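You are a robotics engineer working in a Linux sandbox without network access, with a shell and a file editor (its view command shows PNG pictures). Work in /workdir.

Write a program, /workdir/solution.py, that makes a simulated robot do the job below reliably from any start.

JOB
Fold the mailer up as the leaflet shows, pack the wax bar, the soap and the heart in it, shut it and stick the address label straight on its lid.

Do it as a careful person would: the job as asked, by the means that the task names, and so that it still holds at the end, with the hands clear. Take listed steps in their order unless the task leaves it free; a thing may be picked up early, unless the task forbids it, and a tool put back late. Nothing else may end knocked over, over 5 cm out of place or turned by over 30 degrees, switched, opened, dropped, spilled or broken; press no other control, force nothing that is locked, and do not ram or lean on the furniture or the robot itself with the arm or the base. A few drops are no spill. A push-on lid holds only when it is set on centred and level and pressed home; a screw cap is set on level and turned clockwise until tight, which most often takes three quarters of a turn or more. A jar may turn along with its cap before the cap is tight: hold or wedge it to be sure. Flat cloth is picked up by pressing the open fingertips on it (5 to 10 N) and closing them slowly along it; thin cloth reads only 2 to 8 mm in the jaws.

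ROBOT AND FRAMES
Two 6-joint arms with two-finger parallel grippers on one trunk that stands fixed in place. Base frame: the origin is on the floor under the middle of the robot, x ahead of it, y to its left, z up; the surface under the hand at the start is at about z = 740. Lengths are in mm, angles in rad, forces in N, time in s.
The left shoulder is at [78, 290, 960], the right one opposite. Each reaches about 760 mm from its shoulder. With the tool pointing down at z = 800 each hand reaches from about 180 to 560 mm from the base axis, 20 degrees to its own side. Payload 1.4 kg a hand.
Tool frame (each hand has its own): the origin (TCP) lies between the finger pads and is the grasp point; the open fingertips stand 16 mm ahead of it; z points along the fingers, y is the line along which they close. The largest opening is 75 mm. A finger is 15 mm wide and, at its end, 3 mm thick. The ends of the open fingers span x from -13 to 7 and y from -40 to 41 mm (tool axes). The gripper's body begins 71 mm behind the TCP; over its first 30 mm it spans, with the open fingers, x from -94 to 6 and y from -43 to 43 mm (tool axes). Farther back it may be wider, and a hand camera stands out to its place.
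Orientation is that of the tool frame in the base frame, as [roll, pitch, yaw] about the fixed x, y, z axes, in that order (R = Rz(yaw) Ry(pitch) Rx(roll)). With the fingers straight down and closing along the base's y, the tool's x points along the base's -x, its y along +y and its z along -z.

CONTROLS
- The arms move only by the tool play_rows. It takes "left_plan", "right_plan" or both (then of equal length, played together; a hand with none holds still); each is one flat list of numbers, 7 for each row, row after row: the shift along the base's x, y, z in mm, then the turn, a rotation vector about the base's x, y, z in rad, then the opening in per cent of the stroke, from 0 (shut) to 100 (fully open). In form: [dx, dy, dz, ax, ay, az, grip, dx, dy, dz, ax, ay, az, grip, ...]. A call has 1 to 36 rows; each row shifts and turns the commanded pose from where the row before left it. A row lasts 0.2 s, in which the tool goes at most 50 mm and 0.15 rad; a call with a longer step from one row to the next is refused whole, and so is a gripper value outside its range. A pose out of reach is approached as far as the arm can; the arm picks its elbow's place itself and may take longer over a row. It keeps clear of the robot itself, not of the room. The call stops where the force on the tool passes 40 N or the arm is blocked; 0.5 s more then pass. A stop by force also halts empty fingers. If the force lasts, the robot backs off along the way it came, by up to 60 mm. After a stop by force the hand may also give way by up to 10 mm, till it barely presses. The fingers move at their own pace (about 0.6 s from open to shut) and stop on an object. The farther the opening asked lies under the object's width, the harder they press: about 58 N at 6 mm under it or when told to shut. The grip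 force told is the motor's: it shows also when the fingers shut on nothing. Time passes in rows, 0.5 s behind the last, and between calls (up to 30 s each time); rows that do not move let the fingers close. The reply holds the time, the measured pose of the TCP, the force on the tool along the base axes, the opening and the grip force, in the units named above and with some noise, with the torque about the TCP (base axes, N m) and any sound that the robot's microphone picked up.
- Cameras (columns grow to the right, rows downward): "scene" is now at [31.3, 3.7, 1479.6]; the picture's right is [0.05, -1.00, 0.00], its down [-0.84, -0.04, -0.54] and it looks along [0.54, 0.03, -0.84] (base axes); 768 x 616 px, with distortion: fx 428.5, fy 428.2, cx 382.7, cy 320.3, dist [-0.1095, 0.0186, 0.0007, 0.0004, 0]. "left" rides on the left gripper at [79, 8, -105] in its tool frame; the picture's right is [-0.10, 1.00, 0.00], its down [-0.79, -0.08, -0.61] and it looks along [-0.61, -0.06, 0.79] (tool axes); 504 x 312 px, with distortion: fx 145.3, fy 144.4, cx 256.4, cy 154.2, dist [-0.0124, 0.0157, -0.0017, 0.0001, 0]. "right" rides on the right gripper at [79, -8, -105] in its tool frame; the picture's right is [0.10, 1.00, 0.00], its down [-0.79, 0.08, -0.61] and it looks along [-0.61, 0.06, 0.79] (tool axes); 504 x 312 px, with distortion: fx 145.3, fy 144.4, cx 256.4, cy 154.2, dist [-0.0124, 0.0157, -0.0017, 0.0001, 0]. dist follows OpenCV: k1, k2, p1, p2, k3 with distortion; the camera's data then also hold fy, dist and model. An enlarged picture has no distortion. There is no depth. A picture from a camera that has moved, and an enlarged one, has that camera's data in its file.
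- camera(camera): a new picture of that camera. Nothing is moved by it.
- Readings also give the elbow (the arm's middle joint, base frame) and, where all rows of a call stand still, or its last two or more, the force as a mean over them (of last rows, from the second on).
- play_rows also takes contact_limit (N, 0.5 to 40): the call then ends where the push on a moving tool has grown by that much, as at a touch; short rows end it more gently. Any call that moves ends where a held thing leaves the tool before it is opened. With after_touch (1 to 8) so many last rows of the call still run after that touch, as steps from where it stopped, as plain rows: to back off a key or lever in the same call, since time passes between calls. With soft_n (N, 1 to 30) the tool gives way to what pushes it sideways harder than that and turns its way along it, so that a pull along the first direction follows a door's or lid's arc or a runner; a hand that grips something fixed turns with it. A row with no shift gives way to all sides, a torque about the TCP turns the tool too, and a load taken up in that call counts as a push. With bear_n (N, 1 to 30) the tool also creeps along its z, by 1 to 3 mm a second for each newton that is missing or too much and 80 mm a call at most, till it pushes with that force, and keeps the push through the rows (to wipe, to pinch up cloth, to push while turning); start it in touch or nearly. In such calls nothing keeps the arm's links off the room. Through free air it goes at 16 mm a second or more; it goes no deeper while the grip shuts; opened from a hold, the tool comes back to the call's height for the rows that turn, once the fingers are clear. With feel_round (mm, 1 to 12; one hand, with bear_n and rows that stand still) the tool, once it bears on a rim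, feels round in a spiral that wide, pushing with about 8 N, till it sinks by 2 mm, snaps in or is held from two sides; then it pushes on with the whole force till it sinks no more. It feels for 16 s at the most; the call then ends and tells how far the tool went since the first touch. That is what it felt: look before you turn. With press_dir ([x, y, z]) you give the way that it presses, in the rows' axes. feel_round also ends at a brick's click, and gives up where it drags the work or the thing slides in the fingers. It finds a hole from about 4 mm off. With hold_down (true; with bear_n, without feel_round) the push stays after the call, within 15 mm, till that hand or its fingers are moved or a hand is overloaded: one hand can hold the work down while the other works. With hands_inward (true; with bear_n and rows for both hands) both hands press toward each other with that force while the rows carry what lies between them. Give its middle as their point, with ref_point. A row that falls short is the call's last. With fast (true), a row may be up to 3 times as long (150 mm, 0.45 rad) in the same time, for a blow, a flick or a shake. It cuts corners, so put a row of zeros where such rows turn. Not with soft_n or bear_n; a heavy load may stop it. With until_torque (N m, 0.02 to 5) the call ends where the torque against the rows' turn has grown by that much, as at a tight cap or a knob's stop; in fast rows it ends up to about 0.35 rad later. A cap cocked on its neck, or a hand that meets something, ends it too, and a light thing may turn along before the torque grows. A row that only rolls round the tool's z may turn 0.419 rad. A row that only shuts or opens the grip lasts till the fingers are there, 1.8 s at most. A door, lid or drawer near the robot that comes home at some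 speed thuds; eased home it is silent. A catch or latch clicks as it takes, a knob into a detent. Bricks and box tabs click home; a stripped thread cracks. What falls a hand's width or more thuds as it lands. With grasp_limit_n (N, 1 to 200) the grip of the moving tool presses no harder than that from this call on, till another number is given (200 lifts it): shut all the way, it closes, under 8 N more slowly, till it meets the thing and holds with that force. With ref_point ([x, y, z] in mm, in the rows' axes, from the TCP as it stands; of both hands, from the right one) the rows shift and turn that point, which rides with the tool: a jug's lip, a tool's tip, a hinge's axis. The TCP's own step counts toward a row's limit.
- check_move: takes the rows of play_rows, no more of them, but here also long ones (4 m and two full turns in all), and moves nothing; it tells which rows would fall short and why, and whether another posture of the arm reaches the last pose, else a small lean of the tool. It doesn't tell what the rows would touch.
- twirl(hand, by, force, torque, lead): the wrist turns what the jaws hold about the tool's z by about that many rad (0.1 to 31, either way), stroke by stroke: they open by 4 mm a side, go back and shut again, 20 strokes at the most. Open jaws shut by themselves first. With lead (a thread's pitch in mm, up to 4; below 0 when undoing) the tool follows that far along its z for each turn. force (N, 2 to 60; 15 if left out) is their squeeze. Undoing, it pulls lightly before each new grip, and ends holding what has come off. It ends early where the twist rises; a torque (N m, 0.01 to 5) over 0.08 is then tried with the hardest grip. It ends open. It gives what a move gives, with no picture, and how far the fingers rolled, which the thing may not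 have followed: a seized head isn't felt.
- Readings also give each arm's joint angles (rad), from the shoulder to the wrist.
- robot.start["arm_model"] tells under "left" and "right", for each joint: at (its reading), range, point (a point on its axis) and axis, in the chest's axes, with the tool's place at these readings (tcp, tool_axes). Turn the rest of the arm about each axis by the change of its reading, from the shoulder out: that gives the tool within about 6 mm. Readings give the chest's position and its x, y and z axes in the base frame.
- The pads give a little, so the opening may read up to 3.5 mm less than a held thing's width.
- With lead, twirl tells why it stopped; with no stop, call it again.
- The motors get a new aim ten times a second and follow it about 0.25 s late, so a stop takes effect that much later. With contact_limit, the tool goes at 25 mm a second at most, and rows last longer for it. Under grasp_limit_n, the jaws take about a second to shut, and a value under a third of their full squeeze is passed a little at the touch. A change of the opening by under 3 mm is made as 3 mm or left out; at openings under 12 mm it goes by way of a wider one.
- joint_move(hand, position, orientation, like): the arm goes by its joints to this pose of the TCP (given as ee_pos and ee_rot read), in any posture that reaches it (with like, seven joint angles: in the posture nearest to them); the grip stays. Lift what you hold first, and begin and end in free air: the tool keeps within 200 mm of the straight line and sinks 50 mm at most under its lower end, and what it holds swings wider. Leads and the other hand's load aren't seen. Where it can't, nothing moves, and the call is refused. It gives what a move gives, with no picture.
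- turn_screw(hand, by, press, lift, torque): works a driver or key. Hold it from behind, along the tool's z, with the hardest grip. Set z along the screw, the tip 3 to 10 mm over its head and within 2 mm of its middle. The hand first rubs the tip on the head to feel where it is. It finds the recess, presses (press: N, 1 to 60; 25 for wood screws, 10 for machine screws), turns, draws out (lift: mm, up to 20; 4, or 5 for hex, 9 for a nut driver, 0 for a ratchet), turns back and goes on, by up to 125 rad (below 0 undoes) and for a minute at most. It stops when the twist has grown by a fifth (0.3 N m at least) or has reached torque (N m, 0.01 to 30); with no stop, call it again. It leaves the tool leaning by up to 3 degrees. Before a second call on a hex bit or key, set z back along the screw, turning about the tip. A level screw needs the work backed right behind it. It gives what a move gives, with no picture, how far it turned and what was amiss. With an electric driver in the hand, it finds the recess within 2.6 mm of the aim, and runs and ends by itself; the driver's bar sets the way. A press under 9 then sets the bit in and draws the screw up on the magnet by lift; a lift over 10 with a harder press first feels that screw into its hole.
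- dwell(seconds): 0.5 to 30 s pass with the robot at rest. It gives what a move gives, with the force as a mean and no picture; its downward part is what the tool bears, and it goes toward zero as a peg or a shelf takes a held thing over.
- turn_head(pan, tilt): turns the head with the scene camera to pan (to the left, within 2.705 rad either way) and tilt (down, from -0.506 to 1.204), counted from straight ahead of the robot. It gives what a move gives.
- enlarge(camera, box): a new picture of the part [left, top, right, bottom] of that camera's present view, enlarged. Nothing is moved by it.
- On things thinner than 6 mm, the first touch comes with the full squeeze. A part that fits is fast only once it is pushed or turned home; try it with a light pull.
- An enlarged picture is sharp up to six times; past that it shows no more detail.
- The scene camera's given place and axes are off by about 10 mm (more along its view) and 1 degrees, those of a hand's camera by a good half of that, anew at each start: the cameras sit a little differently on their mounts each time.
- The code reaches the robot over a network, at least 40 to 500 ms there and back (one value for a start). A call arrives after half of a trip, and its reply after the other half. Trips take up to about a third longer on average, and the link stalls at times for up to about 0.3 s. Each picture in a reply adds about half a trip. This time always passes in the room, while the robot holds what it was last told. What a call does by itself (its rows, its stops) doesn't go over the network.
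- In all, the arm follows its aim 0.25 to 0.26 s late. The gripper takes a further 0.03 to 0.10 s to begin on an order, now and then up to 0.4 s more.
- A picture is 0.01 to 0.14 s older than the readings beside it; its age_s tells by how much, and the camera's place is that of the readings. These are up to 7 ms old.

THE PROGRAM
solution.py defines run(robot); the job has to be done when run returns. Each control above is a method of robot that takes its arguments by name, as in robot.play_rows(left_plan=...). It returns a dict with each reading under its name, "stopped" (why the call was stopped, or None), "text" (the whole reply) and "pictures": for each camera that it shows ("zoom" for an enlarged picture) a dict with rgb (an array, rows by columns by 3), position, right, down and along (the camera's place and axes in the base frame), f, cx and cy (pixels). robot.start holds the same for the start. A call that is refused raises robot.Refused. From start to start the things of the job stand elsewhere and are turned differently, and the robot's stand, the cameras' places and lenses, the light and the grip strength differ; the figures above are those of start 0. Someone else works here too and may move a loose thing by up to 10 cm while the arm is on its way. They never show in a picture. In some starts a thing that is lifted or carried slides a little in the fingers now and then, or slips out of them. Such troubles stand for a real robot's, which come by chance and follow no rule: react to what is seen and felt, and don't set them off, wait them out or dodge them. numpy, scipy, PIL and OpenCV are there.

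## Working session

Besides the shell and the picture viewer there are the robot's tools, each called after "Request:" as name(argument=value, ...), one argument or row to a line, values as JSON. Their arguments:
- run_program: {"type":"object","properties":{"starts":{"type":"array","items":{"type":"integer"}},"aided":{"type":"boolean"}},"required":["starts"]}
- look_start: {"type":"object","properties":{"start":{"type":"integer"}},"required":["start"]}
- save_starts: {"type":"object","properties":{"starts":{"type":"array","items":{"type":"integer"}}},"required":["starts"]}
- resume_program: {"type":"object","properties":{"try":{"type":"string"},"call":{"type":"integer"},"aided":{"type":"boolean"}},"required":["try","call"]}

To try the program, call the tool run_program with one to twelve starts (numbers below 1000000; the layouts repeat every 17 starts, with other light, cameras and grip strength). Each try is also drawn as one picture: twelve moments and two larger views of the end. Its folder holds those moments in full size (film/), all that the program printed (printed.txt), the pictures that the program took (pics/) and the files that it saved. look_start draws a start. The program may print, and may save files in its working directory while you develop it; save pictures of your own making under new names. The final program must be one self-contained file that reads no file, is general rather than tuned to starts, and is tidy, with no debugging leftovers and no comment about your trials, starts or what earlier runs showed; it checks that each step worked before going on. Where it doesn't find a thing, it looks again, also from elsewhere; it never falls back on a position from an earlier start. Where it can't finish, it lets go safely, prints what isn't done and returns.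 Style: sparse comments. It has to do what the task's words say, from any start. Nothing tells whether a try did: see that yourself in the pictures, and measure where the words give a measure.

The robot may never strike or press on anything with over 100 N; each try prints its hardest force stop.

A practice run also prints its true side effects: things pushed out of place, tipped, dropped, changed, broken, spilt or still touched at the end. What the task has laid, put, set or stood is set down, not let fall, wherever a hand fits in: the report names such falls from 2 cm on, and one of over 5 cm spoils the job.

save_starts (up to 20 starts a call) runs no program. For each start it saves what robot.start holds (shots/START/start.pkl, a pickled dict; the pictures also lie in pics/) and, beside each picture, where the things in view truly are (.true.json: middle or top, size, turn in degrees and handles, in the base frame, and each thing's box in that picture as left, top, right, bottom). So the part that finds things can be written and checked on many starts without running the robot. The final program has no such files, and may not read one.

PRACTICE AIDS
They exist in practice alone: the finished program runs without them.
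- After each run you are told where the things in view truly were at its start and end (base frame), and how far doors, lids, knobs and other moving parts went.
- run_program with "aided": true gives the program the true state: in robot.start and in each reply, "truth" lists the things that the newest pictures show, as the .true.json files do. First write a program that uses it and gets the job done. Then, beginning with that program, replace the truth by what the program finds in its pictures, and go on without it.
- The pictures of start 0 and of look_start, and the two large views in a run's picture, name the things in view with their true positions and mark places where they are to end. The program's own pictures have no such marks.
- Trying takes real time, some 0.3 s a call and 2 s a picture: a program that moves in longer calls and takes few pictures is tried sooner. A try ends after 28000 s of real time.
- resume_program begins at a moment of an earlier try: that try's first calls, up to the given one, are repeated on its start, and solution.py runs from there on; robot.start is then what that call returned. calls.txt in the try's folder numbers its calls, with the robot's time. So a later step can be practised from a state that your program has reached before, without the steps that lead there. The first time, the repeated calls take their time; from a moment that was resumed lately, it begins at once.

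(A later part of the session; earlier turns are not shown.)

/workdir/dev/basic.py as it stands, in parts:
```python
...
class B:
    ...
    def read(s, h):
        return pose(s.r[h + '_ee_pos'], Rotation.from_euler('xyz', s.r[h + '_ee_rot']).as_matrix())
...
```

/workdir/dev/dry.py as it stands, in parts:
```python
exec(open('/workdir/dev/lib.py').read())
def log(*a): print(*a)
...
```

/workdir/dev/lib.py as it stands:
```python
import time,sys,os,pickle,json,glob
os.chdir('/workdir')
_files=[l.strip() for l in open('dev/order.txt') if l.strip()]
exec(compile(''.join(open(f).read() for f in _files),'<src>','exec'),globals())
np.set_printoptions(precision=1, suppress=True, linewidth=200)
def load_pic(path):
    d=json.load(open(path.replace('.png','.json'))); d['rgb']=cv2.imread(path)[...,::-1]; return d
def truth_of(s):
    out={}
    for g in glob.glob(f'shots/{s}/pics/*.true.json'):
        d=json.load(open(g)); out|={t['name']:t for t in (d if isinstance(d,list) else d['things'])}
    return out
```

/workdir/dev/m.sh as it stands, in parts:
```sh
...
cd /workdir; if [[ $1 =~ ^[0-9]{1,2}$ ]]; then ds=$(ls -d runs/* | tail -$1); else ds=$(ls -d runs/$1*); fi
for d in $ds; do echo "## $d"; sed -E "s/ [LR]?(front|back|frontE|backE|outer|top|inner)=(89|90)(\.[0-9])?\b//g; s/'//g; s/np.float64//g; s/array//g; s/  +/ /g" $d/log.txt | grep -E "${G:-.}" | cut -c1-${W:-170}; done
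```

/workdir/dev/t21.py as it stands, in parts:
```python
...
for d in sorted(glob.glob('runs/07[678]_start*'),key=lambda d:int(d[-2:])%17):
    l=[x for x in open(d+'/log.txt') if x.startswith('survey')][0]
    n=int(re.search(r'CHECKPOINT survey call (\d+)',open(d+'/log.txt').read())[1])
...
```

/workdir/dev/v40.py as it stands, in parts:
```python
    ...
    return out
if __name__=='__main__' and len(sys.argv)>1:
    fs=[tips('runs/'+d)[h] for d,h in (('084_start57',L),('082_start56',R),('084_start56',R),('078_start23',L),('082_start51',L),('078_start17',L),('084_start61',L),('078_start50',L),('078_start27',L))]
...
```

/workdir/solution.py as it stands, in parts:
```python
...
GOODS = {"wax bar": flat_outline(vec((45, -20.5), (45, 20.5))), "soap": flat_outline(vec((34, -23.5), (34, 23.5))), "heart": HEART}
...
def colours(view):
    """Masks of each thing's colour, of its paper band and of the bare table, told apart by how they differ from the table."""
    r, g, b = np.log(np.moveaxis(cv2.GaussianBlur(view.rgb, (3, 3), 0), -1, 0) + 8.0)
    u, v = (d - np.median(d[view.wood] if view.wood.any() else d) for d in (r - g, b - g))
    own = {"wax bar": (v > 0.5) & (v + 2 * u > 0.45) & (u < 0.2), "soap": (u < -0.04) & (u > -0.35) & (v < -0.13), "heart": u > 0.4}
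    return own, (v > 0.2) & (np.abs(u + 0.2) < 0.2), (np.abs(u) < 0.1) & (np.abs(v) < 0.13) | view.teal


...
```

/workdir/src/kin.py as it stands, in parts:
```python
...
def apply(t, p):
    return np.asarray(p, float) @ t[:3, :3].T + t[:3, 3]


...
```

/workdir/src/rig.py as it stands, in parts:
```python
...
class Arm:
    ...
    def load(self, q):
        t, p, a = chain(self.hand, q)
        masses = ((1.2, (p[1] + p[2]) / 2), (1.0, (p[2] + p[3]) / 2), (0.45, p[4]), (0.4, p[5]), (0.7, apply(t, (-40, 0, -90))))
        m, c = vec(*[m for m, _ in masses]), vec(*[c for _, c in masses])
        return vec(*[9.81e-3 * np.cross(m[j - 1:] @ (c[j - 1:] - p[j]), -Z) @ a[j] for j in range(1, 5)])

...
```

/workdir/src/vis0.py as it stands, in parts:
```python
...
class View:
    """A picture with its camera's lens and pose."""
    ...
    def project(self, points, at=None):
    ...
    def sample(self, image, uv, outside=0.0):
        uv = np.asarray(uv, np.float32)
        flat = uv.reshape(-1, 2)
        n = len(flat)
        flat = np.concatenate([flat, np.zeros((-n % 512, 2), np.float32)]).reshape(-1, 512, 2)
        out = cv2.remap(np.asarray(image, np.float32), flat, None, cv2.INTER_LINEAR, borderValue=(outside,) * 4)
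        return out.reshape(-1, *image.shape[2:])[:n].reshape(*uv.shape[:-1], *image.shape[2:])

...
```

```bash
cd /workdir && sed -n 140,270p src/rig.py; sed -n 1,60p src/vis0.py
```

```text
        return self.reply[hand + "_grip_width"]

    def force(self, hand):
        """What the fingertips exert, from how far the joints trail their aim."""
        q = self.joints(hand)
        return np.linalg.lstsq(self.arm[hand].lever(q) / self.GAIN[:, None], self.aim[hand] - q, rcond=None)[0]

    def legs(self, paths):
        paths = {h: p if isinstance(p, list) else [p] for h, p in paths.items() if p is not None}
        here = {h: self.way[h] for h in paths}
        for i in range(max(map(len, paths.values()))):
            ways = {h: p[min(i, len(p) - 1)] for h, p in paths.items()}
            there = {h: (w if isinstance(w, Way) else Way(w)).after(here[h]) for h, w in ways.items()}
            yield here, there
            here = there

    def move(self, paths, step=30.0, **options):
        """Goes straight from point to point of each hand's path, by step mm a row. Tells whether it got to the end."""
        rows = []
        for here, there in self.legs(paths):
            n = max(max(np.linalg.norm(b.t[:3, 3] - here[h].t[:3, 3]) / step, np.linalg.norm(b.force - here[h].force) / 3,
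                        np.linalg.norm(rotvec(b.t[:3, :3] @ here[h].t[:3, :3].T)) / min(0.13, 0.03 + 0.007 * step))
                    for h, b in there.items())
            n = max(1, math.ceil(n - 1e-6))
            for s in np.arange(1, n + 1) / n:
                rows.append({h: Way(blend(here[h].t, b.t, s), here[h].gap * (1 - s) + b.gap * s, here[h].force * (1 - s) + b.force * s)
                             for h, b in there.items()})
        return self.play(rows, **options)

    def travel(self, paths, **options):
        """Goes through free air from point to point by the joints, so that every pose on the way can be reached."""
        rows = []
        for here, there in self.legs(paths):
            ends = {h: [np.clip(self.arm[h].joints(w[h].t)[0], Q_MIN + 0.02, Q_MAX - 0.02) for w in (here, there)] for h in here}
            n = math.ceil(max(np.abs((b - a) / (0.09, 0.1, 0.1, 0.12, 0.12, 0.13)).max() for a, b in ends.values()) + 1e-6)
            for s in np.arange(1, n + 1) / n:
                rows.append({h: Way(self.arm[h].tip(a + (b - a) * s), there[h].gap) for h, (a, b) in ends.items()})
        return self.play(rows, **options)

    def play(self, rows, holding=False, **options):
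        """Plays the rows. Card that yields in the jaws is told as a loss too: that ends the rows only when holding."""
        hands, steps = list(rows[0]), []
        sent, aim, lead = dict(self.sent), dict(self.aim), dict(self.lead)
        for number, row in enumerate(rows):
            last, d = dict(sent), {}
            for h, way in row.items():
                q = self.arm[h].joints(way.t)[0]; low_room(self, h, way.t)
                q = q + self.arm[h].lever(q) @ way.force * (1 / self.GAIN + self.FLEX)
                q = np.clip(q, Q_MIN + 0.015, Q_MAX - 0.015)
                aim[h], lead[h] = q, np.clip(lead[h] + 2 * (q - aim[h]), -self.STICTION, self.STICTION)
                sent[h] = chain(h, q + lead[h])[0]
                d[h] = np.concatenate([sent[h][:3, 3] - last[h][:3, 3], rotvec(sent[h][:3, :3] @ last[h][:3, :3].T)])
            n = math.ceil(max(max(np.linalg.norm(v[:3]) / 49, np.linalg.norm(v[3:]) / 0.147, 1e-3) for v in d.values()))
            steps += [(number, {h: (d[h] / n, row[h], blend(last[h], sent[h], (k + 1) / n), aim[h], lead[h]) for h in hands}) for k in range(n)]
        for i in range(0, len(steps), 36):
            numbers, part = zip(*steps[i:i + 36])
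            plans = {h + "_plan": [float(v) for s in part for v in (*s[h][0], np.clip(s[h][1].gap / 0.75, 0, 100))] for h in hands}
            self.ask("play_rows", **plans, **options)
            for h in hands:
                _, self.way[h], self.sent[h], self.aim[h], self.lead[h] = part[-1][h]
            stopped = self.reply["stopped"] or ""
            if stopped or "out of reach" in self.reply["text"]:
                # A stop also takes the push from the hand that has no rows.
                pushing = {h: w for h, w in self.way.items() if stopped and h not in hands and w.force.any()}
                for h in HANDS if stopped else hands:
                    self.rest(h, self.way[h].gap)
                if pushing:
                    self.move(pushing)
                at = re.search(r"in row (\d+)", stopped)
                if holding or not at or "left the tool" not in stopped:
                    return False
                return self.play(rows[numbers[min(int(at[1]), len(numbers)) - 1] + 1:] or rows[-1:], len(rows) == 1, **options)
        return True

    def settle(self, hand, target, within=1.0, axes=np.eye(3), tries=3):
        """Shifts the aim until the fingertips are at the target along the given axes."""
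        for _ in range(tries):
            miss = (target - self.tip(hand)) @ axes.T @ axes
            if np.linalg.norm(miss) < within:
                break
            way = self.way[hand]
            self.move({hand: Way(shifted(way.t, 0.8 * miss), force=way.force)})

    def catch_up(self, hand):
        """Rows are relative: where a hand in free air is far from its aim, sends it there by its joints."""
        aim = self.sent[hand]
        if np.linalg.norm(self.reading(hand)[:3, 3] - aim[:3, 3]) > 11:
            log('CATCH UP', hand, self.reading(hand)[:3, 3] - aim[:3, 3])
            self.ask("joint_move", hand=hand, position=aim[:3, 3].tolist(), orientation=Rotation.from_matrix(aim[:3, :3]).as_euler("xyz").tolist())

    def ask(self, control, **arguments):
        reply = getattr(self.robot, control)(**arguments)
        self.clicked |= "click" in reply["text"]
        if "left_ee_pos" in reply:
            self.reply = reply
        return reply

    def grip(self, hand, gap, **options):
        self.move({hand: Way(gap=gap, force=self.way[hand].force)}, **options)

    def scene_view(self):
        self.scene = View(self.ask("camera", camera="scene")["pictures"]["scene"])
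        self.scene.pose = self.scene.given @ self.scene_fix
        return self.scene

    def close_up(self, point, radius):
        s = self.scene
        uv = s.project(point)
        half = radius * s.f[0] / np.linalg.norm(point - s.pose[:3, 3]) * vec(1, s.h / s.w)
        box = np.clip(np.concatenate([uv - half, uv + half]), 0, (s.w, s.h, s.w, s.h))
        view = View(self.ask("enlarge", camera="scene", box=[int(v) for v in box])["pictures"]["zoom"])
        view.pose = s.pose
        return view

    def hand_view(self, hand, box=None):
        if box is None:
            view = View(self.ask("camera", camera=hand)["pictures"][hand])
        else:
            view = View(self.ask("enlarge", camera=hand, box=box)["pictures"]["zoom"])
        view.pose = self.at(hand) @ self.arm[hand].lens()
        return view

    def look_at(self, point):
        d = point - vec(30, 0, 1480)
        pan, tilt = math.atan2(d[1], d[0]), math.atan2(-d[2], math.hypot(d[0], d[1]))
        self.ask("turn_head", pan=pan, tilt=min(tilt, 1.2))
        return self.scene_view()


TABLE = 740.0
CARD = 2.7


class View:
    """A picture with its camera's lens and pose."""

    def __init__(self, pic):
        self.rgb = np.ascontiguousarray(pic["rgb"])
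        self.h, self.w = self.rgb.shape[:2]
        self.f = vec(pic["f"], pic.get("fy", pic["f"]))
        self.c = vec(pic["cx"], pic["cy"])
        self.dist = np.asarray(pic.get("dist", np.zeros(5)), float)
        axes = np.array([pic["right"], pic["down"], pic["along"]], float).T
        self.given = pose(pic["position"], Rotation.from_matrix(axes).as_matrix())
        self.pose = self.given
        r, g, b = np.moveaxis(self.rgb.astype(np.float32), -1, 0)
        self.tint = (g + b) / 2 - r
        self.hue = self.tint / (r + g + b + 30)
        self.teal = (self.tint > 0.17 * (g + r) + 4) & (g > 0.8 * b)
        self.wood = (r - b > 0.17 * (r + b) + 6) & (g > 0.6 * r) & (r > 45)

    def project(self, points, at=None):
        v = apply(inv(self.pose if at is None else at), points)
        n = v[..., :2] / np.maximum(v[..., 2:], 1.0)
        x, y = n[..., 0], n[..., 1]
        k1, k2, p1, p2, _ = self.dist
        r2 = np.minimum(x * x + y * y, 6.0)
        k = 1 + k1 * r2 + k2 * r2 * r2
        bent = np.stack([x * k + 2 * p1 * x * y + p2 * (r2 + 2 * x * x), y * k + p1 * (r2 + 2 * y * y) + 2 * p2 * x * y], -1)
        return np.where(v[..., 2:] > 5, bent * self.f + self.c, -1e4)

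    def rays(self, uv):
        k = vec((self.f[0], 0, self.c[0]), (0, self.f[1], self.c[1]), (0, 0, 1))
        n = cv2.undistortPoints(np.asarray(uv, float).reshape(-1, 1, 2), k, self.dist)[:, 0]
        return np.column_stack([n, np.ones(len(n))]) @ self.pose[:3, :3].T

    def on_level(self, uv, z):
        d = self.rays(uv)
        return self.pose[:3, 3] + d * ((z - self.pose[2, 3]) / d[:, 2:])

    def sample(self, image, uv, outside=0.0):
        uv = np.asarray(uv, np.float32)
        flat = uv.reshape(-1, 2)
        n = len(flat)
        flat = np.concatenate([flat, np.zeros((-n % 512, 2), np.float32)]).reshape(-1, 512, 2)
        out = cv2.remap(np.asarray(image, np.float32), flat, None, cv2.INTER_LINEAR, borderValue=(outside,) * 4)
        return out.reshape(-1, *image.shape[2:])[:n].reshape(*uv.shape[:-1], *image.shape[2:])

    def inside(self, uv, margin=2):
        return ((uv >= margin) & (uv <= vec(self.w, self.h) - 1 - margin)).all(-1)


def level(x, y, yaw, z=TABLE):
    return pose((x, y, z), turn(Z, yaw))


def yaw_of(t):
```

```bash
cd /workdir && cat > dev/d30.py <<'EOF'
# where the packed goods lie in the box (top-face fit with the front wall's shadow hidden)
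exec(open('/workdir/dev/lib.py').read())
def log(*a): pass
def unpack(o):
    if isinstance(o, tuple) and len(o) and isinstance(o[0], str) and o[0] == '@robot': return None
    if isinstance(o, tuple) and len(o) and isinstance(o[0], str) and o[0] == '@obj':
        x = object.__new__(globals()[o[1]]); x.__dict__.update({k: unpack(v) for k, v in o[2].items()}); return x
    if isinstance(o, dict): return {k: unpack(v) for k, v in o.items()}
    if isinstance(o, list): return [unpack(v) for v in o]
    return o
def cp(d,i):
    n,st=pickle.load(open(f'{d}/cp_{i}.pkl','rb')); return n,unpack(st)[0]
if __name__=='__main__':
  for d in sorted(sum([glob.glob('runs/'+p+'*') for p in sys.argv[1:]],[])):
    if not os.path.exists(d+'/cp_10.pkl'): continue
    n,b=cp(d,10)
    f=[p for p in sorted(glob.glob(d+'/pics/*_zoom.png')) if int(os.path.basename(p).split('_')[0])<=n][-1]
    v=View(load_pic(f)); v.pose=b.rig.scene.pose
    own,paper,bare=colours(v)
    grid=np.mgrid[-90:91:1,-60:61:1,19:20].reshape(3,-1).T
    uv=v.project(apply(b.mailer.place,grid)); out=[]
    for k in GOODS:
        p=grid[v.sample(own[k],uv)>.5]
        out.append(f"{k[:4]} x {np.percentile(p[:,0],1):4.0f}..{np.percentile(p[:,0],99):4.0f} y {np.percentile(p[:,1],1):4.0f}..{np.percentile(p[:,1],99.5):4.0f}")
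    lg=open(d+'/log.txt').read()
    down=re.findall(r"down L\[\s*(\S+)\s+(\S+)\s+(\S+?)\s*\]",lg[lg.index('==== 11'):]) if '==== 11' in lg else []
    print(d[5:],' | '.join(out),down[:1])
EOF
python3 dev/d30.py 078 082 084 085
```

```text
078_start17 wax  x  -54.. -14 y  -39..  37 | soap x    8..  53 y  -40.. -27 | hear x  -15.. -15 y  -12..  -7 []Traceback (most recent call last):
  File "/workdir/dev/d30.py", line 24, in <module>
    out.append(f"{k[:4]} x {np.percentile(p[:,0],1):4.0f}..{np.percentile(p[:,0],99):4.0f} y {np.percentile(p[:,1],1):4.0f}..{np.percentile(p[:,1],99.5):4.0f}")
                            ~~~~~~~~~~~~~^^^^^^^^^^
    return _quantile_unchecked(
        a, q, axis, out, overwrite_input, method, keepdims, weights)
    return _ureduce(a,
                    func=_quantile_ureduce_func,
    ...<5 lines>...
                    overwrite_input=overwrite_input,
                    method=method)
    r = func(a, **kwargs)
    result = _quantile(arr,
                       quantiles=q,
    ...<2 lines>...
                       out=out,
                       weights=wgt)
    previous = arr[previous_indexes]
               ~~~^^^^^^^^^^^^^^^^^^
IndexError: index 0 is out of bounds for axis 0 with size 0
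```

```bash
cd /workdir && python3 - <<'EOF'
s=open('dev/d30.py').read()
s=s.replace("""        out.append(f"{k[:4]}""","""        if len(p)<50: out.append(k+' none'); continue
        out.append(f"{k[:4]}""").replace("print(d[5:],","print(d[5:],os.path.basename(f)[:3],")
open('dev/d30.py','w').write(s)
EOF
python3 dev/d30.py 082 084 085
```

```text
082_start51 470 wax bar none | soap none | heart none [('-10.1', '-48.8', '55.1')]
082_start52 532 wax bar none | soap none | heart none [('-7.7', '-51.7', '50.9')]
082_start53 509 wax  x  -58.. -17 y  -38..  45 | soap x    8..  55 y  -37..  34 | heart none [('-7.9', '-49.', '52.8')]
082_start54 521 wax bar none | soap none | heart none [('-10.6', '-51.6', '51.4')]
082_start55 487 wax bar none | soap none | heart none [('-5.6', '-53.', '52.7')]
082_start57 644 wax bar none | soap x  -37..  10 y  -60.. -50 | heart none [('-7.1', '-53.', '55.')]
082_start58 499 wax  x  -58.. -17 y  -37..  36 | soap none | heart none [('-6.2', '-49.5', '51.')]
082_start59 498 wax bar none | soap x   81..  90 y  -52.. -16 | hear x  -73..  18 y  -27..  43 [('-7.1', '-49.5', '52.2')]
082_start60 493 wax bar none | soap none | heart none [('-6.6', '-51.5', '51.')]
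082_start61 506 wax bar none | soap none | heart none [('-1.', '-28.4', '99.9')]
082_start62 486 wax bar none | soap none | heart none [('-5.8', '-52.8', '52.')]
084_start56 548 wax bar none | soap none | heart none [('-7.7', '-52.1', '51.7')]
084_start61 489 wax bar none | soap none | heart none [('-10.6', '-49.9', '52.5')]
084_start63 490 wax bar none | soap none | heart none [('-5.7', '-52.1', '52.2')]
084_start64 494 wax  x  -53.. -12 y  -38..  38 | soap none | heart none [('-5.5', '-52.', '49.8')]
084_start65 502 wax bar none | soap x  -72.. -58 y  -18..  11 | heart none [('-3.7', '-54.4', '51.7')]
084_start66 482 wax bar none | soap none | heart none [('-11.6', '-40.7', '79.3')]
084_start67 507 wax bar none | soap none | heart none [('-6.2', '-53.4', '51.5')]
084_start68 477 wax bar none | soap none | heart none [('-10.2', '-53.7', '52.5')]
084_start69 496 wax bar none | soap none | heart none [('-3.9', '-47.5', '51.4')]
084_start70 527 wax  x  -55.. -13 y  -38..  35 | soap x    9..  57 y  -40..  26 | heart none [('-5.8', '-53.', '53.3')]
084_start71 518 wax  x  -58.. -17 y  -37..  44 | soap none | heart none [('-6.7', '-52.2', '51.9')]
085_start57 512 wax  x  -54.. -13 y  -37..  47 | soap none | heart none [('-11.9', '-49.3', '53.')]
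085_start66 473 wax bar none | soap none | heart none [('-11.7', '-49.9', '61.')]
085_start72 493 wax bar none | soap none | heart none [('-13.5', '-49.7', '52.')]
085_start73 523 wax  x  -56.. -15 y  -37..  48 | soap none | heart none [('-10.3', '-49.1', '53.7')]
085_start74 495 wax bar none | soap none | heart none [('-10.3', '-50.6', '51.9')]
085_start75 511 wax bar none | soap none | heart none [('-11.2', '-48.7', '61.4')]
085_start76 509 wax bar none | soap none | heart none [('-10.1', '-51.7', '52.4')]
085_start78 484 wax bar none | soap none | heart none [('-11.', '-47.7', '51.9')]
085_start79 494 wax bar none | soap none | heart none [('-9.7', '-49.8', '52.3')]
085_start80 515 wax bar none | soap none | heart none [('-7.3', '-44.7', '56.3')]
085_start81 506 wax bar none | soap none | heart none [('-11.2', '-50.5', '49.')]
```

```bash
cd /workdir && python3 - <<'EOF'
s=open('dev/d30.py').read()
a=s.index("    f=[p for p"); z=s.index("    lg=open")
s=s[:a]+'''    for f in sorted(glob.glob(d+'/pics/*_zoom.png'))[::-1][:45]:
        v=View(load_pic(f))
        if np.linalg.norm(v.given[:3,3]-b.rig.scene.given[:3,3])>20: continue
        v.pose=b.rig.scene.pose
        own,paper,bare=colours(v)
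        grid=np.mgrid[-90:91:1,-60:61:1,19:20].reshape(3,-1).T
        uv=v.project(apply(b.mailer.place,grid)); out=[]
        for k in GOODS:
            p=grid[v.sample(own[k],uv)>.5]
            if len(p)>500: out.append(f"{k[:4]} x {np.percentile(p[:,0],1):4.0f}..{np.percentile(p[:,0],99):4.0f} y {np.percentile(p[:,1],1):4.0f}..{np.percentile(p[:,1],99.5):4.0f}")
        if len(out)==3: break
'''+s[z:]
open('dev/d30.py','w').write(s)
EOF
python3 dev/d30.py 082 084 085
```

```text
082_start51 528 wax  x  -74.. -34 y  -37..  44 | soap x   23..  71 y  -36..  35 | hear x  -25..  23 y  -16..  29 [('-10.1', '-48.8', '55.1')]
082_start52 592 wax  x  -73.. -33 y  -37..  40 | soap x   25..  73 y  -36..  33 | hear x  -23..  25 y  -26..  13 [('-7.7', '-51.7', '50.9')]
082_start53 564 wax  x  -74.. -33 y  -38..  47 | soap x   21..  71 y  -33..  40 | hear x  -26..  22 y  -23..  17 [('-7.9', '-49.', '52.8')]
082_start54 580 wax  x  -76.. -34 y  -37..  46 | soap x   23..  74 y  -37..  33 | hear x  -25..  24 y  -21..  24 [('-10.6', '-51.6', '51.4')]
082_start55 544 wax  x  -72.. -32 y  -37..  45 | soap x   24..  72 y  -36..  34 | hear x  -24..  25 y  -18..  26 [('-5.6', '-53.', '52.7')]
082_start57 708 wax  x  -72.. -31 y  -37..  46 | soap x   29..  77 y  -34..  35 | hear x  -29..  20 y  -21..  25 [('-7.1', '-53.', '55.')]
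082_start58 557 wax  x  -71.. -30 y  -36..  37 | soap x   29..  77 y  -36..  31 | hear x  -20..  28 y  -19..  27 [('-6.2', '-49.5', '51.')]
082_start59 561 wax  x  -78.. -37 y  -37..  43 | soap x   28..  76 y  -37..  32 | hear x  -27..  20 y  -17..  29 [('-7.1', '-49.5', '52.2')]
082_start60 549 wax  x  -74.. -34 y  -36..  37 | soap x   31..  79 y  -37..  25 | hear x  -25..  23 y  -18..  28 [('-6.6', '-51.5', '51.')]
082_start61 631 wax  x  -75.. -52 y  -59.. -30 | soap x   30..  81 y  -60.. -26 | hear x  -39..   9 y  -60.. -34 [('-1.', '-28.4', '99.9')]
082_start62 542 wax  x  -73.. -33 y  -36..  43 | soap x   31..  79 y  -35..  34 | hear x  -22..  26 y  -18..  27 [('-5.8', '-52.8', '52.')]
084_start56 607 wax  x  -71.. -31 y  -36..  43 | soap x   21..  72 y  -35..  39 | hear x  -25..  23 y  -19..  27 [('-7.7', '-52.1', '51.7')]
084_start61 546 wax  x  -70.. -30 y  -36..  44 | soap x   28..  76 y  -37..  26 | hear x  -29..  20 y  -32..   8 [('-10.6', '-49.9', '52.5')]
084_start63 548 wax  x  -76.. -33 y  -37..  53 | soap x   24..  75 y  -34..  38 | hear x  -24..  24 y  -24..  16 [('-5.7', '-52.1', '52.2')]
084_start64 549 wax  x  -74.. -34 y  -37..  40 | soap x   29..  78 y  -36..  31 | hear x  -25..  23 y  -16..  30 [('-5.5', '-52.', '49.8')]
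084_start65 560 wax  x  -78.. -36 y  -37..  39 | soap x   26..  74 y  -37..  28 | hear x  -23..  25 y  -29..  11 [('-3.7', '-54.4', '51.7')]
084_start66 539 wax  x  -72.. -29 y  -38..  32 | soap x   26..  80 y  -38..  17 | hear x  -27..  21 y  -15..  30 [('-11.6', '-40.7', '79.3')]
084_start67 564 wax  x  -73.. -32 y  -37..  43 | soap x   21..  68 y  -37..  29 | hear x  -28..  20 y  -29..  11 [('-6.2', '-53.4', '51.5')]
084_start68 534 wax  x  -75.. -34 y  -39..  40 | soap x   18..  68 y  -38..  30 | hear x  -29..  20 y  -19..  25 [('-10.2', '-53.7', '52.5')]
084_start69 554 wax  x  -77.. -33 y  -37..  49 | soap x   24..  73 y  -30..  42 | hear x  -26..  23 y  -22..  18 [('-3.9', '-47.5', '51.4')]
084_start70 586 wax  x  -71.. -30 y  -38..  41 | soap x   20..  68 y  -38..  29 | hear x  -29..  20 y  -35..   5 [('-5.8', '-53.', '53.3')]
084_start71 575 wax  x  -73.. -32 y  -37..  46 | soap x   22..  71 y  -35..  34 | hear x  -26..  22 y  -29..  11 [('-6.7', '-52.2', '51.9')]
085_start57 570 wax  x  -74.. -33 y  -36..  49 | soap x   20..  70 y  -33..  39 | hear x  -26..  22 y  -16..  29 [('-11.9', '-49.3', '53.')]
085_start66 530 wax  x  -69.. -28 y  -38..  32 | soap x   30..  79 y  -38..  25 | hear x  -26..  23 y  -19..  27 [('-11.7', '-49.9', '61.')]
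085_start72 553 wax  x  -70.. -30 y  -37..  44 | soap x   30..  78 y  -37..  30 | hear x  -19..  29 y  -21..  25 [('-13.5', '-49.7', '52.')]
085_start73 579 wax  x  -75.. -32 y  -37..  50 | soap x   24..  75 y  -34..  38 | hear x  -23..  25 y  -14..  32 [('-10.3', '-49.1', '53.7')]
085_start74 551 wax  x  -75.. -34 y  -36..  45 | soap x   30..  78 y  -35..  35 | hear x  -25..  23 y  -18..  28 [('-10.3', '-50.6', '51.9')]
085_start75 569 wax  x  -75.. -33 y  -36..  31 | soap x   26..  74 y  -36..  29 | hear x  -23..  25 y  -23..  22 [('-11.2', '-48.7', '61.4')]
085_start76 566 wax  x  -72.. -31 y  -37..  45 | soap x   25..  73 y  -36..  33 | hear x  -23..  24 y  -16..  30 [('-10.1', '-51.7', '52.4')]
085_start78 547 wax  x  -67.. -26 y  -36..  45 | soap x   31..  79 y  -35..  33 | hear x  -19..  30 y  -26..  13 [('-11.', '-47.7', '51.9')]
085_start79 551 wax  x  -73.. -33 y  -37..  48 | soap x   31..  80 y  -33..  39 | hear x  -24..  23 y  -16..  30 [('-9.7', '-49.8', '52.3')]
085_start80 572 wax  x  -76.. -36 y  -37..  42 | soap x   29..  78 y  -37..  26 | hear x  -26..  22 y  -26..  14 [('-7.3', '-44.7', '56.3')]
085_start81 563 wax  x  -68.. -28 y  -37..  43 | soap x   29..  78 y  -36..  35 | hear x  -23..  25 y  -20..  25 [('-11.2', '-50.5', '49.')]
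```

```bash
cd /workdir && for d in $(grep -l " drawn" runs/*/log.txt); do echo "## $d"; grep -E "^packed| drawn| top " $d | sed -E "s/np.float64//g; s/array//g; s/'//g; s/  +/ /g" | tail -12 | cut -c1-200; done | head -90
```

```text
## runs/078_start17/log.txt
packed {wax bar: (0, 0), soap: (0, 0), heart: (0, 0)}
packed {wax bar: (465, ([-35. , 3.8])), soap: (0, 0), heart: (0, 0)}
packed {wax bar: (463, ([-35.1, 3.5])), soap: (484, ([33.8, -4.4])), heart: (0, 0)}
packed {wax bar: (472, ([-54.2, 6.2])), soap: (431, ([64.1, -1.9])), heart: (0, 0)}
packed {wax bar: (491, ([-54.3, 6.1])), soap: (443, ([64. , -1.7])), heart: (340, ([4.2, 4.2]))}
528 drawn @=(420, 54, 741, -59, 0) L[45. 9.1 27.1] e[8. 1.8 8.4] f[ 0.2 0.5 -3.2] g0.0
packed {wax bar: (477, ([-54. , 6.3])), soap: (441, ([63.6, -1.6])), heart: (342, ([4.2, 4.1]))}
537 drawn L[46.9 8. 26.3] e[9.9 0.8 7.6] f[-0.3 0.1 -2.7] g0.0
packed {wax bar: (478, ([-54.1, 6.5])), soap: (446, ([63.4, -1.1])), heart: (344, ([4.2, 4.1]))}
## runs/078_start23/log.txt
packed {wax bar: (0, 0), soap: (0, 0), heart: (0, 0)}
packed {wax bar: (502, ([-40.5, 4.9])), soap: (0, 0), heart: (0, 0)}
packed {wax bar: (506, ([-40.4, 5.1])), soap: (508, ([28.6, -1.8])), heart: (0, 0)}
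packed {wax bar: (490, ([-64.6, 7.6])), soap: (503, ([40.8, -0.6])), heart: (0, 0)}
packed {wax bar: (499, ([-65.1, 7.7])), soap: (508, ([40.4, -0.7])), heart: (339, ([-17.6, 3.7]))}
608 drawn L[-39.8 9. 25.9] e[-2.8 1.7 7.2] f[ 0.8 1.2 -3.9] g0.0
packed {wax bar: (539, ([-57.4, 8.6])), soap: (504, ([40.8, -0.8])), heart: (356, ([-12.4, 4. ]))}
## runs/078_start26/log.txt
packed {wax bar: (0, 0), soap: (0, 0), heart: (0, 0)}
packed {wax bar: (502, ([-41. , 6.5])), soap: (0, 0), heart: (0, 0)}
packed {wax bar: (504, ([-40.9, 6.5])), soap: (468, ([25.8, -3.3])), heart: (0, 0)}
packed {wax bar: (523, ([-59.3, 6.9])), soap: (488, ([44.4, -1.8])), heart: (0, 0)}
packed {wax bar: (527, ([-59.8, 6.8])), soap: (483, ([44.3, -1.7])), heart: (353, ([-11.5, 3.1]))}
550 drawn L[-41.3 9.2 22.9] e[-4.3 1.9 4.3] f[ 0.1 1. -2.2] g0.0
packed {wax bar: (539, ([-52.2, 8.2])), soap: (485, ([44.4, -2.1])), heart: (363, ([-4.8, 4.1]))}
## runs/078_start27/log.txt
packed {wax bar: (0, 0), soap: (0, 0), heart: (0, 0)}
packed {wax bar: (539, ([-32.3, 5.6])), soap: (0, 0), heart: (0, 0)}
packed {wax bar: (536, ([-32.4, 5.6])), soap: (527, ([33.3, -1.4])), heart: (0, 0)}
packed {wax bar: (570, ([-54.9, 7. ])), soap: (557, ([57.1, 0.5])), heart: (0, 0)}
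packed {wax bar: (568, ([-54.6, 7.1])), soap: (561, ([56.8, 0.6])), heart: (331, ([ 2.3, -6. ]))}
579 drawn L[47.4 6.7 23.6] e[12.6 -0.5 4.9] f[-0.9 0.1 -1.4] g0.0
packed {wax bar: (567, ([-54.6, 7.3])), soap: (552, ([56.7, 1.8])), heart: (331, ([ 2.4, -5.9]))}
588 drawn L[45.7 6.6 23.2] e[10.9 -0.7 4.5] f[-0.2 0.3 -2. ] g0.0
packed {wax bar: (566, ([-54.8, 7.3])), soap: (559, ([54.3, 2.2])), heart: (330, ([ 2.5, -5.8]))}
## runs/078_start30/log.txt
packed {wax bar: (0, 0), soap: (0, 0), heart: (0, 0)}
packed {wax bar: (470, ([-37.4, 3.6])), soap: (0, 0), heart: (0, 0)}
packed {wax bar: (479, ([-37.3, 3.5])), soap: (482, ([30. , -4.3])), heart: (0, 0)}
packed {wax bar: (479, ([-63.3, 5.8])), soap: (503, ([53.4, -0.9])), heart: (0, 0)}
packed {wax bar: (480, ([-63.3, 5.8])), soap: (502, ([53.2, -0.9])), heart: (335, ([-7.4, 4.8]))}
555 drawn L[-37.1 6.2 23.3] e[-0.1 -1.1 4.7] f[ 0.3 0.8 -3.4] g0.0
packed {wax bar: (495, ([-52.7, 6.1])), soap: (503, ([53.3, -0.5])), heart: (348, ([-6.6, 4.4]))}
## runs/078_start36/log.txt
packed {wax bar: (0, 0), soap: (0, 0), heart: (0, 0)}
packed {wax bar: (527, ([-38.4, 4.8])), soap: (0, 0), heart: (0, 0)}
packed {wax bar: (530, ([-38. , 4.6])), soap: (503, ([31.1, -2.7])), heart: (0, 0)}
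packed {wax bar: (546, ([-60.1, 6.5])), soap: (515, ([45.2, -1. ])), heart: (0, 0)}
packed {wax bar: (550, ([-60.6, 7. ])), soap: (510, ([45.4, -0.8])), heart: (345, ([-11.2, -3.8]))}
562 drawn L[-44.1 8.3 24.6] e[-7.1 1.1 6. ] f[ 0.5 0.8 -3.5] g0.0
packed {wax bar: (562, ([-52.8, 7.7])), soap: (511, ([45.6, -0.8])), heart: (351, ([-5. , -4.3]))}
## runs/082_start51/log.txt
packed {wax bar: (0, 0), soap: (0, 0), heart: (0, 0)}
packed {wax bar: (520, ([-37.8, 5.6])), soap: (0, 0), heart: (0, 0)}
packed {wax bar: (521, ([-37.7, 5.2])), soap: (497, ([29.9, -0.8])), heart: (0, 0)}
packed {wax bar: (522, ([-50.1, 6.1])), soap: (508, ([57.3, 1.8])), heart: (0, 0)}
packed {wax bar: (531, ([-54.4, 6.4])), soap: (546, ([60.3, 1.3])), heart: (343, ([0.8, 8. ]))}
465 top L[44.8 8.8 25.6] e[-2.2 1.5 3.9] f[ 0.1 0.5 -5.2] g0.0
466 drawn L[41.8 9.5 26.7] e[2.8 2.2 5. ] f[-1.5 -0. -4.7] g0.0
467 drawn L[36.5 9. 25.8] e[-2.5 1.8 4.1] f[-1.8 0.3 -5. ] g0.0
packed {wax bar: (533, ([-54.4, 6.4])), soap: (523, ([49.3, 1.8])), heart: (344, ([-0.5, 8.2]))}
## runs/082_start52/log.txt
packed {wax bar: (0, 0), soap: (0, 0), heart: (0, 0)}
packed {wax bar: (482, ([-36.6, 5.8])), soap: (0, 0), heart: (0, 0)}
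packed {wax bar: (491, ([-36.4, 5.5])), soap: (483, ([31. , -3.6])), heart: (0, 0)}
packed {wax bar: (503, ([-50.9, 4.9])), soap: (491, ([55.5, -2. ])), heart: (0, 0)}
packed {wax bar: (483, ([-54.1, 5.8])), soap: (514, ([62.3, -1.5])), heart: (334, ([ 2. , -1.8]))}
524 top L[47.3 6.8 23. ] e[ 0.3 -0.5 1.3] f[ 0.1 0.5 -4.4] g0.0
525 drawn L[46.9 7.7 23.8] e[7.9 0.4 2.2] f[-1.5 -0.2 -3.7] g0.0
526 drawn L[46.1 7.4 23. ] e[7.1 0.2 1.3] f[-2.3 -0.4 -3.5] g0.0
527 drawn L[41.5 7.8 22.9] e[2.5 0.5 1.3] f[-2.1 0.3 -4.1] g0.0
528 drawn L[41. 7.6 22.9] e[2. 0.3 1.2] f[-2.8 0.3 -4.2] g0.0
529 drawn L[36.9 9.2 23.4] e[-2.1 1.9 1.7] f[-3.1 0. -4.7] g0.0
packed {wax bar: (480, ([-54.1, 5.9])), soap: (498, ([52.3, 0.6])), heart: (335, ([ 2.2, -1.8]))}
## runs/082_start53/log.txt
packed {wax bar: (0, 0), soap: (0, 0), heart: (0, 0)}
packed {wax bar: (558, ([-38.3, 5.3])), soap: (0, 0), heart: (0, 0)}
packed {wax bar: (548, ([-38.3, 5.5])), soap: (522, ([32.8, 0.2])), heart: (0, 0)}
packed {wax bar: (551, ([-50.7, 5.7])), soap: (543, ([54.5, 2.5])), heart: (0, 0)}
packed {wax bar: (546, ([-50.7, 6.2])), soap: (541, ([54.5, 2.5])), heart: (0, 0)}
packed {wax bar: (558, ([-54.4, 6.5])), soap: (550, ([58.8, 3. ])), heart: (349, ([1.9, 1.7]))}
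500 top L[45.7 6.9 23.3] e[-1.1 -0.3 1.7] f[ 0.5 0.6 -5. ] g0.0
501 drawn L[43.5 8.4 24.3] e[4.7 1.2 2.7] f[-1. -0.1 -4.3] g0.0
502 drawn L[41.2 8.4 24. ] e[2.4 1.2 2.4] f[-1.5 0.1 -4.5] g0.0
503 drawn L[39.9 8.4 23.6] e[1.1 1.1 1.9] f[-2.2 -0. -4.3] g0.0
504 drawn L[34.7 9. 22.9] e[-4.1 1.8 1.2] f[-2.1 0.1 -4.9] g0.0
packed {wax bar: (566, ([-54.2, 6.9])), soap: (523, ([49.4, 4.4])), heart: (349, ([0. , 1.7]))}
## runs/082_start54/log.txt
packed {wax bar: (0, 0), soap: (0, 0), heart: (0, 0)}
```

```bash
cd /workdir && cat src/fold.py
```

```text
GRIP = 15


def get_under_lid(b, up, push):
    """Rolls a finger under the end of the tuck and lifts the lid on it. Tells whether the lid came up."""
    rig, offset = b.rig, up * Z

    def roll(p, lean, force=(0, 0, 0), lean_x=0):
        return b.way(p + offset, (lean_x, lean, 180), force, off=(0, -2, 0))

    def lifted(angle, lean, y=293, push=push, lean_x=0):
        p = b.on("tuck", (-30, y, 0), {"back": angle, "lid": angle, "tuck": angle / 4})[0]
        inward = unit(vec(-30, 59, 0) - p)
        return roll(p, lean, push * inward + 0.1 * angle * np.cross(inward, X), lean_x)

    before, edge = vec(-30, 301, 0), vec(-30, 294, 0)
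    b.go(L, roll(before + (0, 2, 45), -20))
    rig.move({L: [roll(before + (0, 1, 15), -20), roll(before, -20), roll(before, -20, (0, 0, -2))]}, 8); Q(b, 'table', None, [L])
    rig.move({L: [roll(edge, -20, force) for force in ((0, -1, -2), (0, -4, -2), (0, -4, -1.5))]}, 4)
    rig.move({L: roll(edge, -20, (0, -3, -1))}, 4); Q(b, 'edge', None, [L])
    felt = (rig.tip(L) - roll(edge, -20).t[:3, 3]) @ b.mailer.place[:3, :3]
    offset = offset + np.clip(felt * (0, 1, 0.6), (0, -6, -1), (0, 0, 2))
    rig.move({L: [roll(edge, -5, (0, -3, -0.5)), lifted(0.5, 5), lifted(1.5, 20), lifted(2.5, 56), lifted(4, 62, 275, 1)]}, 4); Q(b, 'rolled', None, [L])
    rig.move({L: [lifted(8, 62, 275, 0, -20), b.way((-30, 255, 80), (-33, 65, 183))]}, 8); Q(b, 'under', (0, 90, 10), [L])
    return b.look(("back", 0, 40), ("lid", 0, 30), ("tuck", 0, 20))["back"] > 6


def raise_back(b, most):
    """Lifts the lid on a finger and pushes the back wall over."""
    rig = b.rig

    def at(angle, force=0.0):
        return b.push("back", {"back": angle}, (-30, 104, -1.5), (0, max(135 - angle, 5), 180), force)

    b.press(R, (-25, -42, 2), (-1, -53, 179), 15)
    if b.mailer.angle["back"] < 25:
        expect(any(get_under_lid(b, *how) for how in ((1, 3.5), (2, 5), (0, 4.5))), "the finger doesn't get under the lid")
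        arc = ((226, 91, (-32, 72, 185)), (181, 87, (-28, 72, 185)), (135, 87, (-24, 71, 180)), (102, 80, (-15, 57, 180)), (73, 68, (-10, 45, 180)))
        rig.move({L: [b.way((-30, y, z), lean) for y, z, lean in arc]}, 10)
    else:
        b.go(L, Way(backed(at(b.mailer.angle["back"] - 20).t, 50), 0))
    rig.move({R: Way(force=-20 * Z)})
    rig.move({L: [at(a, 2) for a in (85, 100, 112, 125)] + [at(138, 8), at(most, 12)]}, 12)
    rig.ask("dwell", seconds=4); Q(b, 'over', (0, 50, 40), [L])
    rig.move({L: [at(a) for a in (140, 130, 115, 100, 85)] + [b.way((-30, 120, 50), (-10, 55, 180)), b.way((-30, 200, 120), (-10, 45, 180))]}, 14)
    b.mailer = b.mailer.bent({"back": 85, "lid": 0, "tuck": 0, "left back ear": -15, "right back ear": -15})
    b.leave(R)


def raise_front(b):
    rig, a = b.rig, b.mailer.angle
    grab = b.push("tuck", {}, (-30, 275, CARD / 2), (-25, 90 - a["back"] - a["lid"] - a["tuck"], 180), gap=50)
    b.approach(L, Way(backed(grab.t, 50), 50))
    rig.move({L: grab}, 15)
    rig.grip(L, 0, grasp_limit_n=GRIP)
    expect(rig.width(L) > 1, "the tuck is not in the fingers")
    level_again = b.carry(L, level(425, 45, -25), about(PANELS["back"].crease, -24))
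    low = (0, -54, 180)
    b.go(R, b.way((-35, -140, 40), low))
    rig.move({R: [b.way((-35, -135, 7), low), b.way((-35, -102, 5), low)]}, 12)
    rig.move({L: level_again}, 10)
    b.leave(L, 50, 10, gap=40)
    b.press(L, (-30, 16, 2), (-22, 3, 180), 22, 16)
    b.look(("front", 5, 35), ("back", 65, 95))
    over_front(b)


def over_front(b):
    rig = b.rig

    def at(angle, force=0):
        return b.push("front", {"front": angle}, (-35, -102, -1.5), (0, -curve(angle, {110: 56, 130: 50}), 180), force)

    b.fold(R, [at(a, curve(a, {20: 4, 40: 6, 90: 6, 110: 3.5, 130: 3.5, 140: 8})) for a in range(20, 141, 10)]); S(b, 'over')
    rig.move({R: [at(a) for a in (130, 110, 90, 65)] + [b.way((-35, -140, 75), (0, -45, 180))]}, 14)
    b.leave(L)


def hold_front(b, x, lean):
    """Pinches the front wall with the hand that doesn't work on this side, and stands the wall up."""
    rig, hand, angle = b.rig, b.holder, b.mailer.angle["front"]
    grab = b.push("front", {}, (x, -96, CARD / 2), (lean, 0, 180), gap=36)
    grab.t = pose(grab.t[:3, 3], about(b.mailer.crease("front"), angle - 90)[:3, :3] @ grab.t[:3, :3])
    b.approach(hand, Way(backed(grab.t, 25, 35), 36))
    rig.move({hand: grab}, 12)
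    rig.grip(hand, 0, grasp_limit_n=GRIP)
    expect(rig.width(hand) > 1, "the front wall is not in the fingers")
    if angle < 86:
        rig.move({hand: about(b.mailer.crease("front"), 87 - angle) @ grab.t})
        b.mailer.angle["front"] = 87


def fold_ears(b):
    rig, hand = b.rig, b.worker
    ears = {"front ear": ((137, -92, -2), {0: (35, -18, -6), 40: (41, -22, -12), 80: (52, -7, -11), 120: (46, 5, -10), 160: (36, 10, -10)}),
            "back ear": ((140, 85, -2), {30: (55, 5, -70), 60: (60, -6, -68), 75: (57, -16, -45), 90: (54, -12, -15),
                                         120: (43, -20, -10), 160: (39, -25, -18)})}
    for ear, (p, leans) in ears.items():
        def at(angle, force=0.0):
            return b.push(ear, {ear: angle}, p, curve(angle, leans), force)

        now = b.mailer.angle[b.name(ear)]
        if now > 82:
            continue
        before = at(now - 25)
        b.go(hand, Way(backed(before.t, 45, 15), 0))
        rig.move({hand: [before, at(now, 1)]}, 12)
        b.fold(hand, [at(a, curve(a, {75: 2.0, 100: 1.2})) for a in (*range(0, 151, 15), 160) if a > now + 5]); S(b, ear)
        rig.move({hand: [at(a) for a in (150, 125, 100)] + [shifted(backed(at(85).t, 20), 50 * Z)]}, 14); S(b, 'rest')
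        b.mailer.angle[b.name(ear)] = 98


def side_way(b, outer, over, force=0.0):
    """The inner finger on the side flap, with the outer wall at one angle and the inner wall turned on from it by another."""
    total = outer + over
    gap = curve(total, {70: 0, 110: 60, 180: 60, 225: 44, 250: 28})
    lean = curve(total, {30: 50, 70: 40, 100: 30, 180: 20, 225: 10, 250: 3})
    top = min(0.7 * over, 90)
    return b.push("inner", {"outer": outer, "top": top, "inner": over - top}, (208, -35, -1.5), (lean, curve(total, {60: 0, 120: -10}), -90), force,
                  gap=gap, off=(0, gap / 2, 0))


def raise_side(b):
    """Raises the outer side wall and breaks the creases at its top."""
    rig, hand = b.rig, b.worker
    held = rig.way[b.holder].t
    rig.move({b.holder: shifted(pose(held[:3, 3], turn(b.mailer.place[:3, 1], -6 * b.side) @ held[:3, :3]), 22 * Z)}, 10)
    low = (49, 0, -90)
    b.go(hand, b.way((255, -38, 40), low))
    rig.move({hand: [b.way((246, -38, 8), low), b.way((212, -38, 7), low)]}, 12); Q(b, 'under')
    rig.move({b.holder: [held, Way(force=-12 * Z)]}, 8); Q(b, 'down')
    b.fold(hand, [side_way(b, a, 10, 1.5) for a in range(10, 91, 16)] + [side_way(b, 90, a, 3) for a in range(25, 101, 15)], 2)
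    Q(b, 'up')
    back = [side_way(b, *a) for a in ((90, 80), (80, 55), (60, 35), (35, 25))]
    rig.move({hand: back + [shifted(back[-1].t, 60 * Z)]}, 14); Q(b, 'rest')


def stand_back(b):
    """Pushes the back wall upright by the lid's wing; only then do its ears fit under the side wall's top."""
    rig, hand, back = b.rig, b.worker, b.mailer.angle["back"]

    def at(angle, force=0.0):
        return b.push("wing", {"back": angle}, (120, 184, -1), (55, -12, 0), force, gap=60, off=(0, -30, 0))

    b.go(hand, Way(backed(at(back - 6).t, 45), 60))
    rig.move({hand: [at(back - 6), at(back, 0.5), at(91, 1.2), at(91, 1.2)]}, 5); Q(b, 'stand', (0, 60, 60))
    rig.move({hand: [at(80), backed(at(80).t, 45)]}, 8)


def roll_side(b):
    """Holds the outer wall shut with one finger, rolls the inner wall over with the other and squeezes the two together."""
    rig, hand = b.rig, b.worker

    def cup(over, outer=90, force=(-2, 0, -3)):
        top = min(0.65 * over, 90)
        angles = {"outer": outer, "top": top, "inner": over - top}
        inner = b.on("inner", (207, -35, 0), angles)[0]
        outer = b.on("outer", (98.25 + curve(over, {50: 54, 90: 42, 135: 28, 160: 22}), -35, 0), angles)[0]
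        dx, _, dz = outer - inner
        return b.way((inner + outer) / 2, (math.degrees(math.atan2(-dz, dx)), -12, -90), force, math.hypot(dx, dz))

    def astride(gap, z, lean=0, force=(-0.5, 0, 0)):
        return b.way((98.5 + (62 - z) * max(-lean, 0) * DEG - max(gap, 9) / 2, -35, z), (lean, -12, -90), force, gap)

    first = cup(60, 85, (0, 0, 0))
    before = pose(apply(about(b.mailer.crease(b.name("outer")), b.mailer.angle[b.name("outer")] - 95), first.t[:3, 3]), first.t[:3, :3])
    b.go(hand, Way(shifted(before, b.mailer.place[:3, :3] @ (36 * b.side, 0, 12)), first.gap))
    rig.move({hand: [before, first, cup(65, 90, (-2, 0, -1))]}, 10, grasp_limit_n=25); Q(b, 'cup')
    b.fold(hand, [cup(over) for over in range(80, 129, 16)], 0); Q(b, 'over')
    rig.move({hand: [astride(44, 26, 12), astride(40, 13), astride(40, 13, -11)]}, 5)
    for squeeze in (4, 6, 8):
        rig.move({hand: astride(31, 13, -11)}, 5, grasp_limit_n=25); Q(b, 'low')
        closing = [astride(22, 13, -9), astride(12, 13.5, -5), astride(0, 14, -1)] + [astride(0, 14, 2)] * 2 + [astride(0, 14)] * 3
        rig.move({hand: closing}, 2); Q(b, 'shut')
        draw_down(b, squeeze)
        if rig.clicked:
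            break
    rig.move({hand: [Way(gap=20), Way(shifted(rig.way[hand].t, 3 * Z), 40), Way(shifted(rig.way[hand].t, 35 * Z), 60),
                     b.way((110, -35, 125), (15, -12, -90), gap=70)]}, 12, grasp_limit_n=GRIP); Q(b, 'off')


def draw_down(b, squeeze):
    """Slides a light grip down the rolled wall, which draws its tabs into the slots."""
    rig, hand = b.rig, b.worker
    wall = apply(inv(b.mailer.place), rig.tip(hand))[0] * b.side

    def along(z, gap, force=0):
        return b.way((wall, -35, z), (0, -12, -90), (0, 0, -force), gap)

    rig.move({hand: [Way(gap=15)] * 2 + [along(18, 15)]}, 8); Q(b, 'open')
    rig.grip(hand, 0, grasp_limit_n=squeeze); Q(b, 'light')
    rig.move({hand: [along(5, 0, 19), along(5, 0, 19), along(5, 0)]}, 3); Q(b, 'down')


def seat_side(b):
    """Presses the side wall's top home, at other places too as long as the tabs haven't clicked."""
    rig, hand = b.rig, b.worker

    def at(x, z):
        return b.way((x, -22, z), (-2, -18, 0))

    b.approach(hand, at(93, 90))
    for x in (93, 90, 95):
        rig.move({hand: [Way(), at(x, 74)]}, 8)
        rig.settle(hand, at(x, 74).t[:3, 3])
        rig.move({hand: [Way(shifted(rig.way[hand].t, -9 * Z), force=-f * Z) for f in (0, 5)]}, 6); Q(b, 'on')
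        for force in (12, 19):
            rig.move({hand: Way(force=-force * Z)}); Q(b, 'f%d' % force)
        if rig.clicked:
            break
    b.leave(hand); Q(b, 'off')
```

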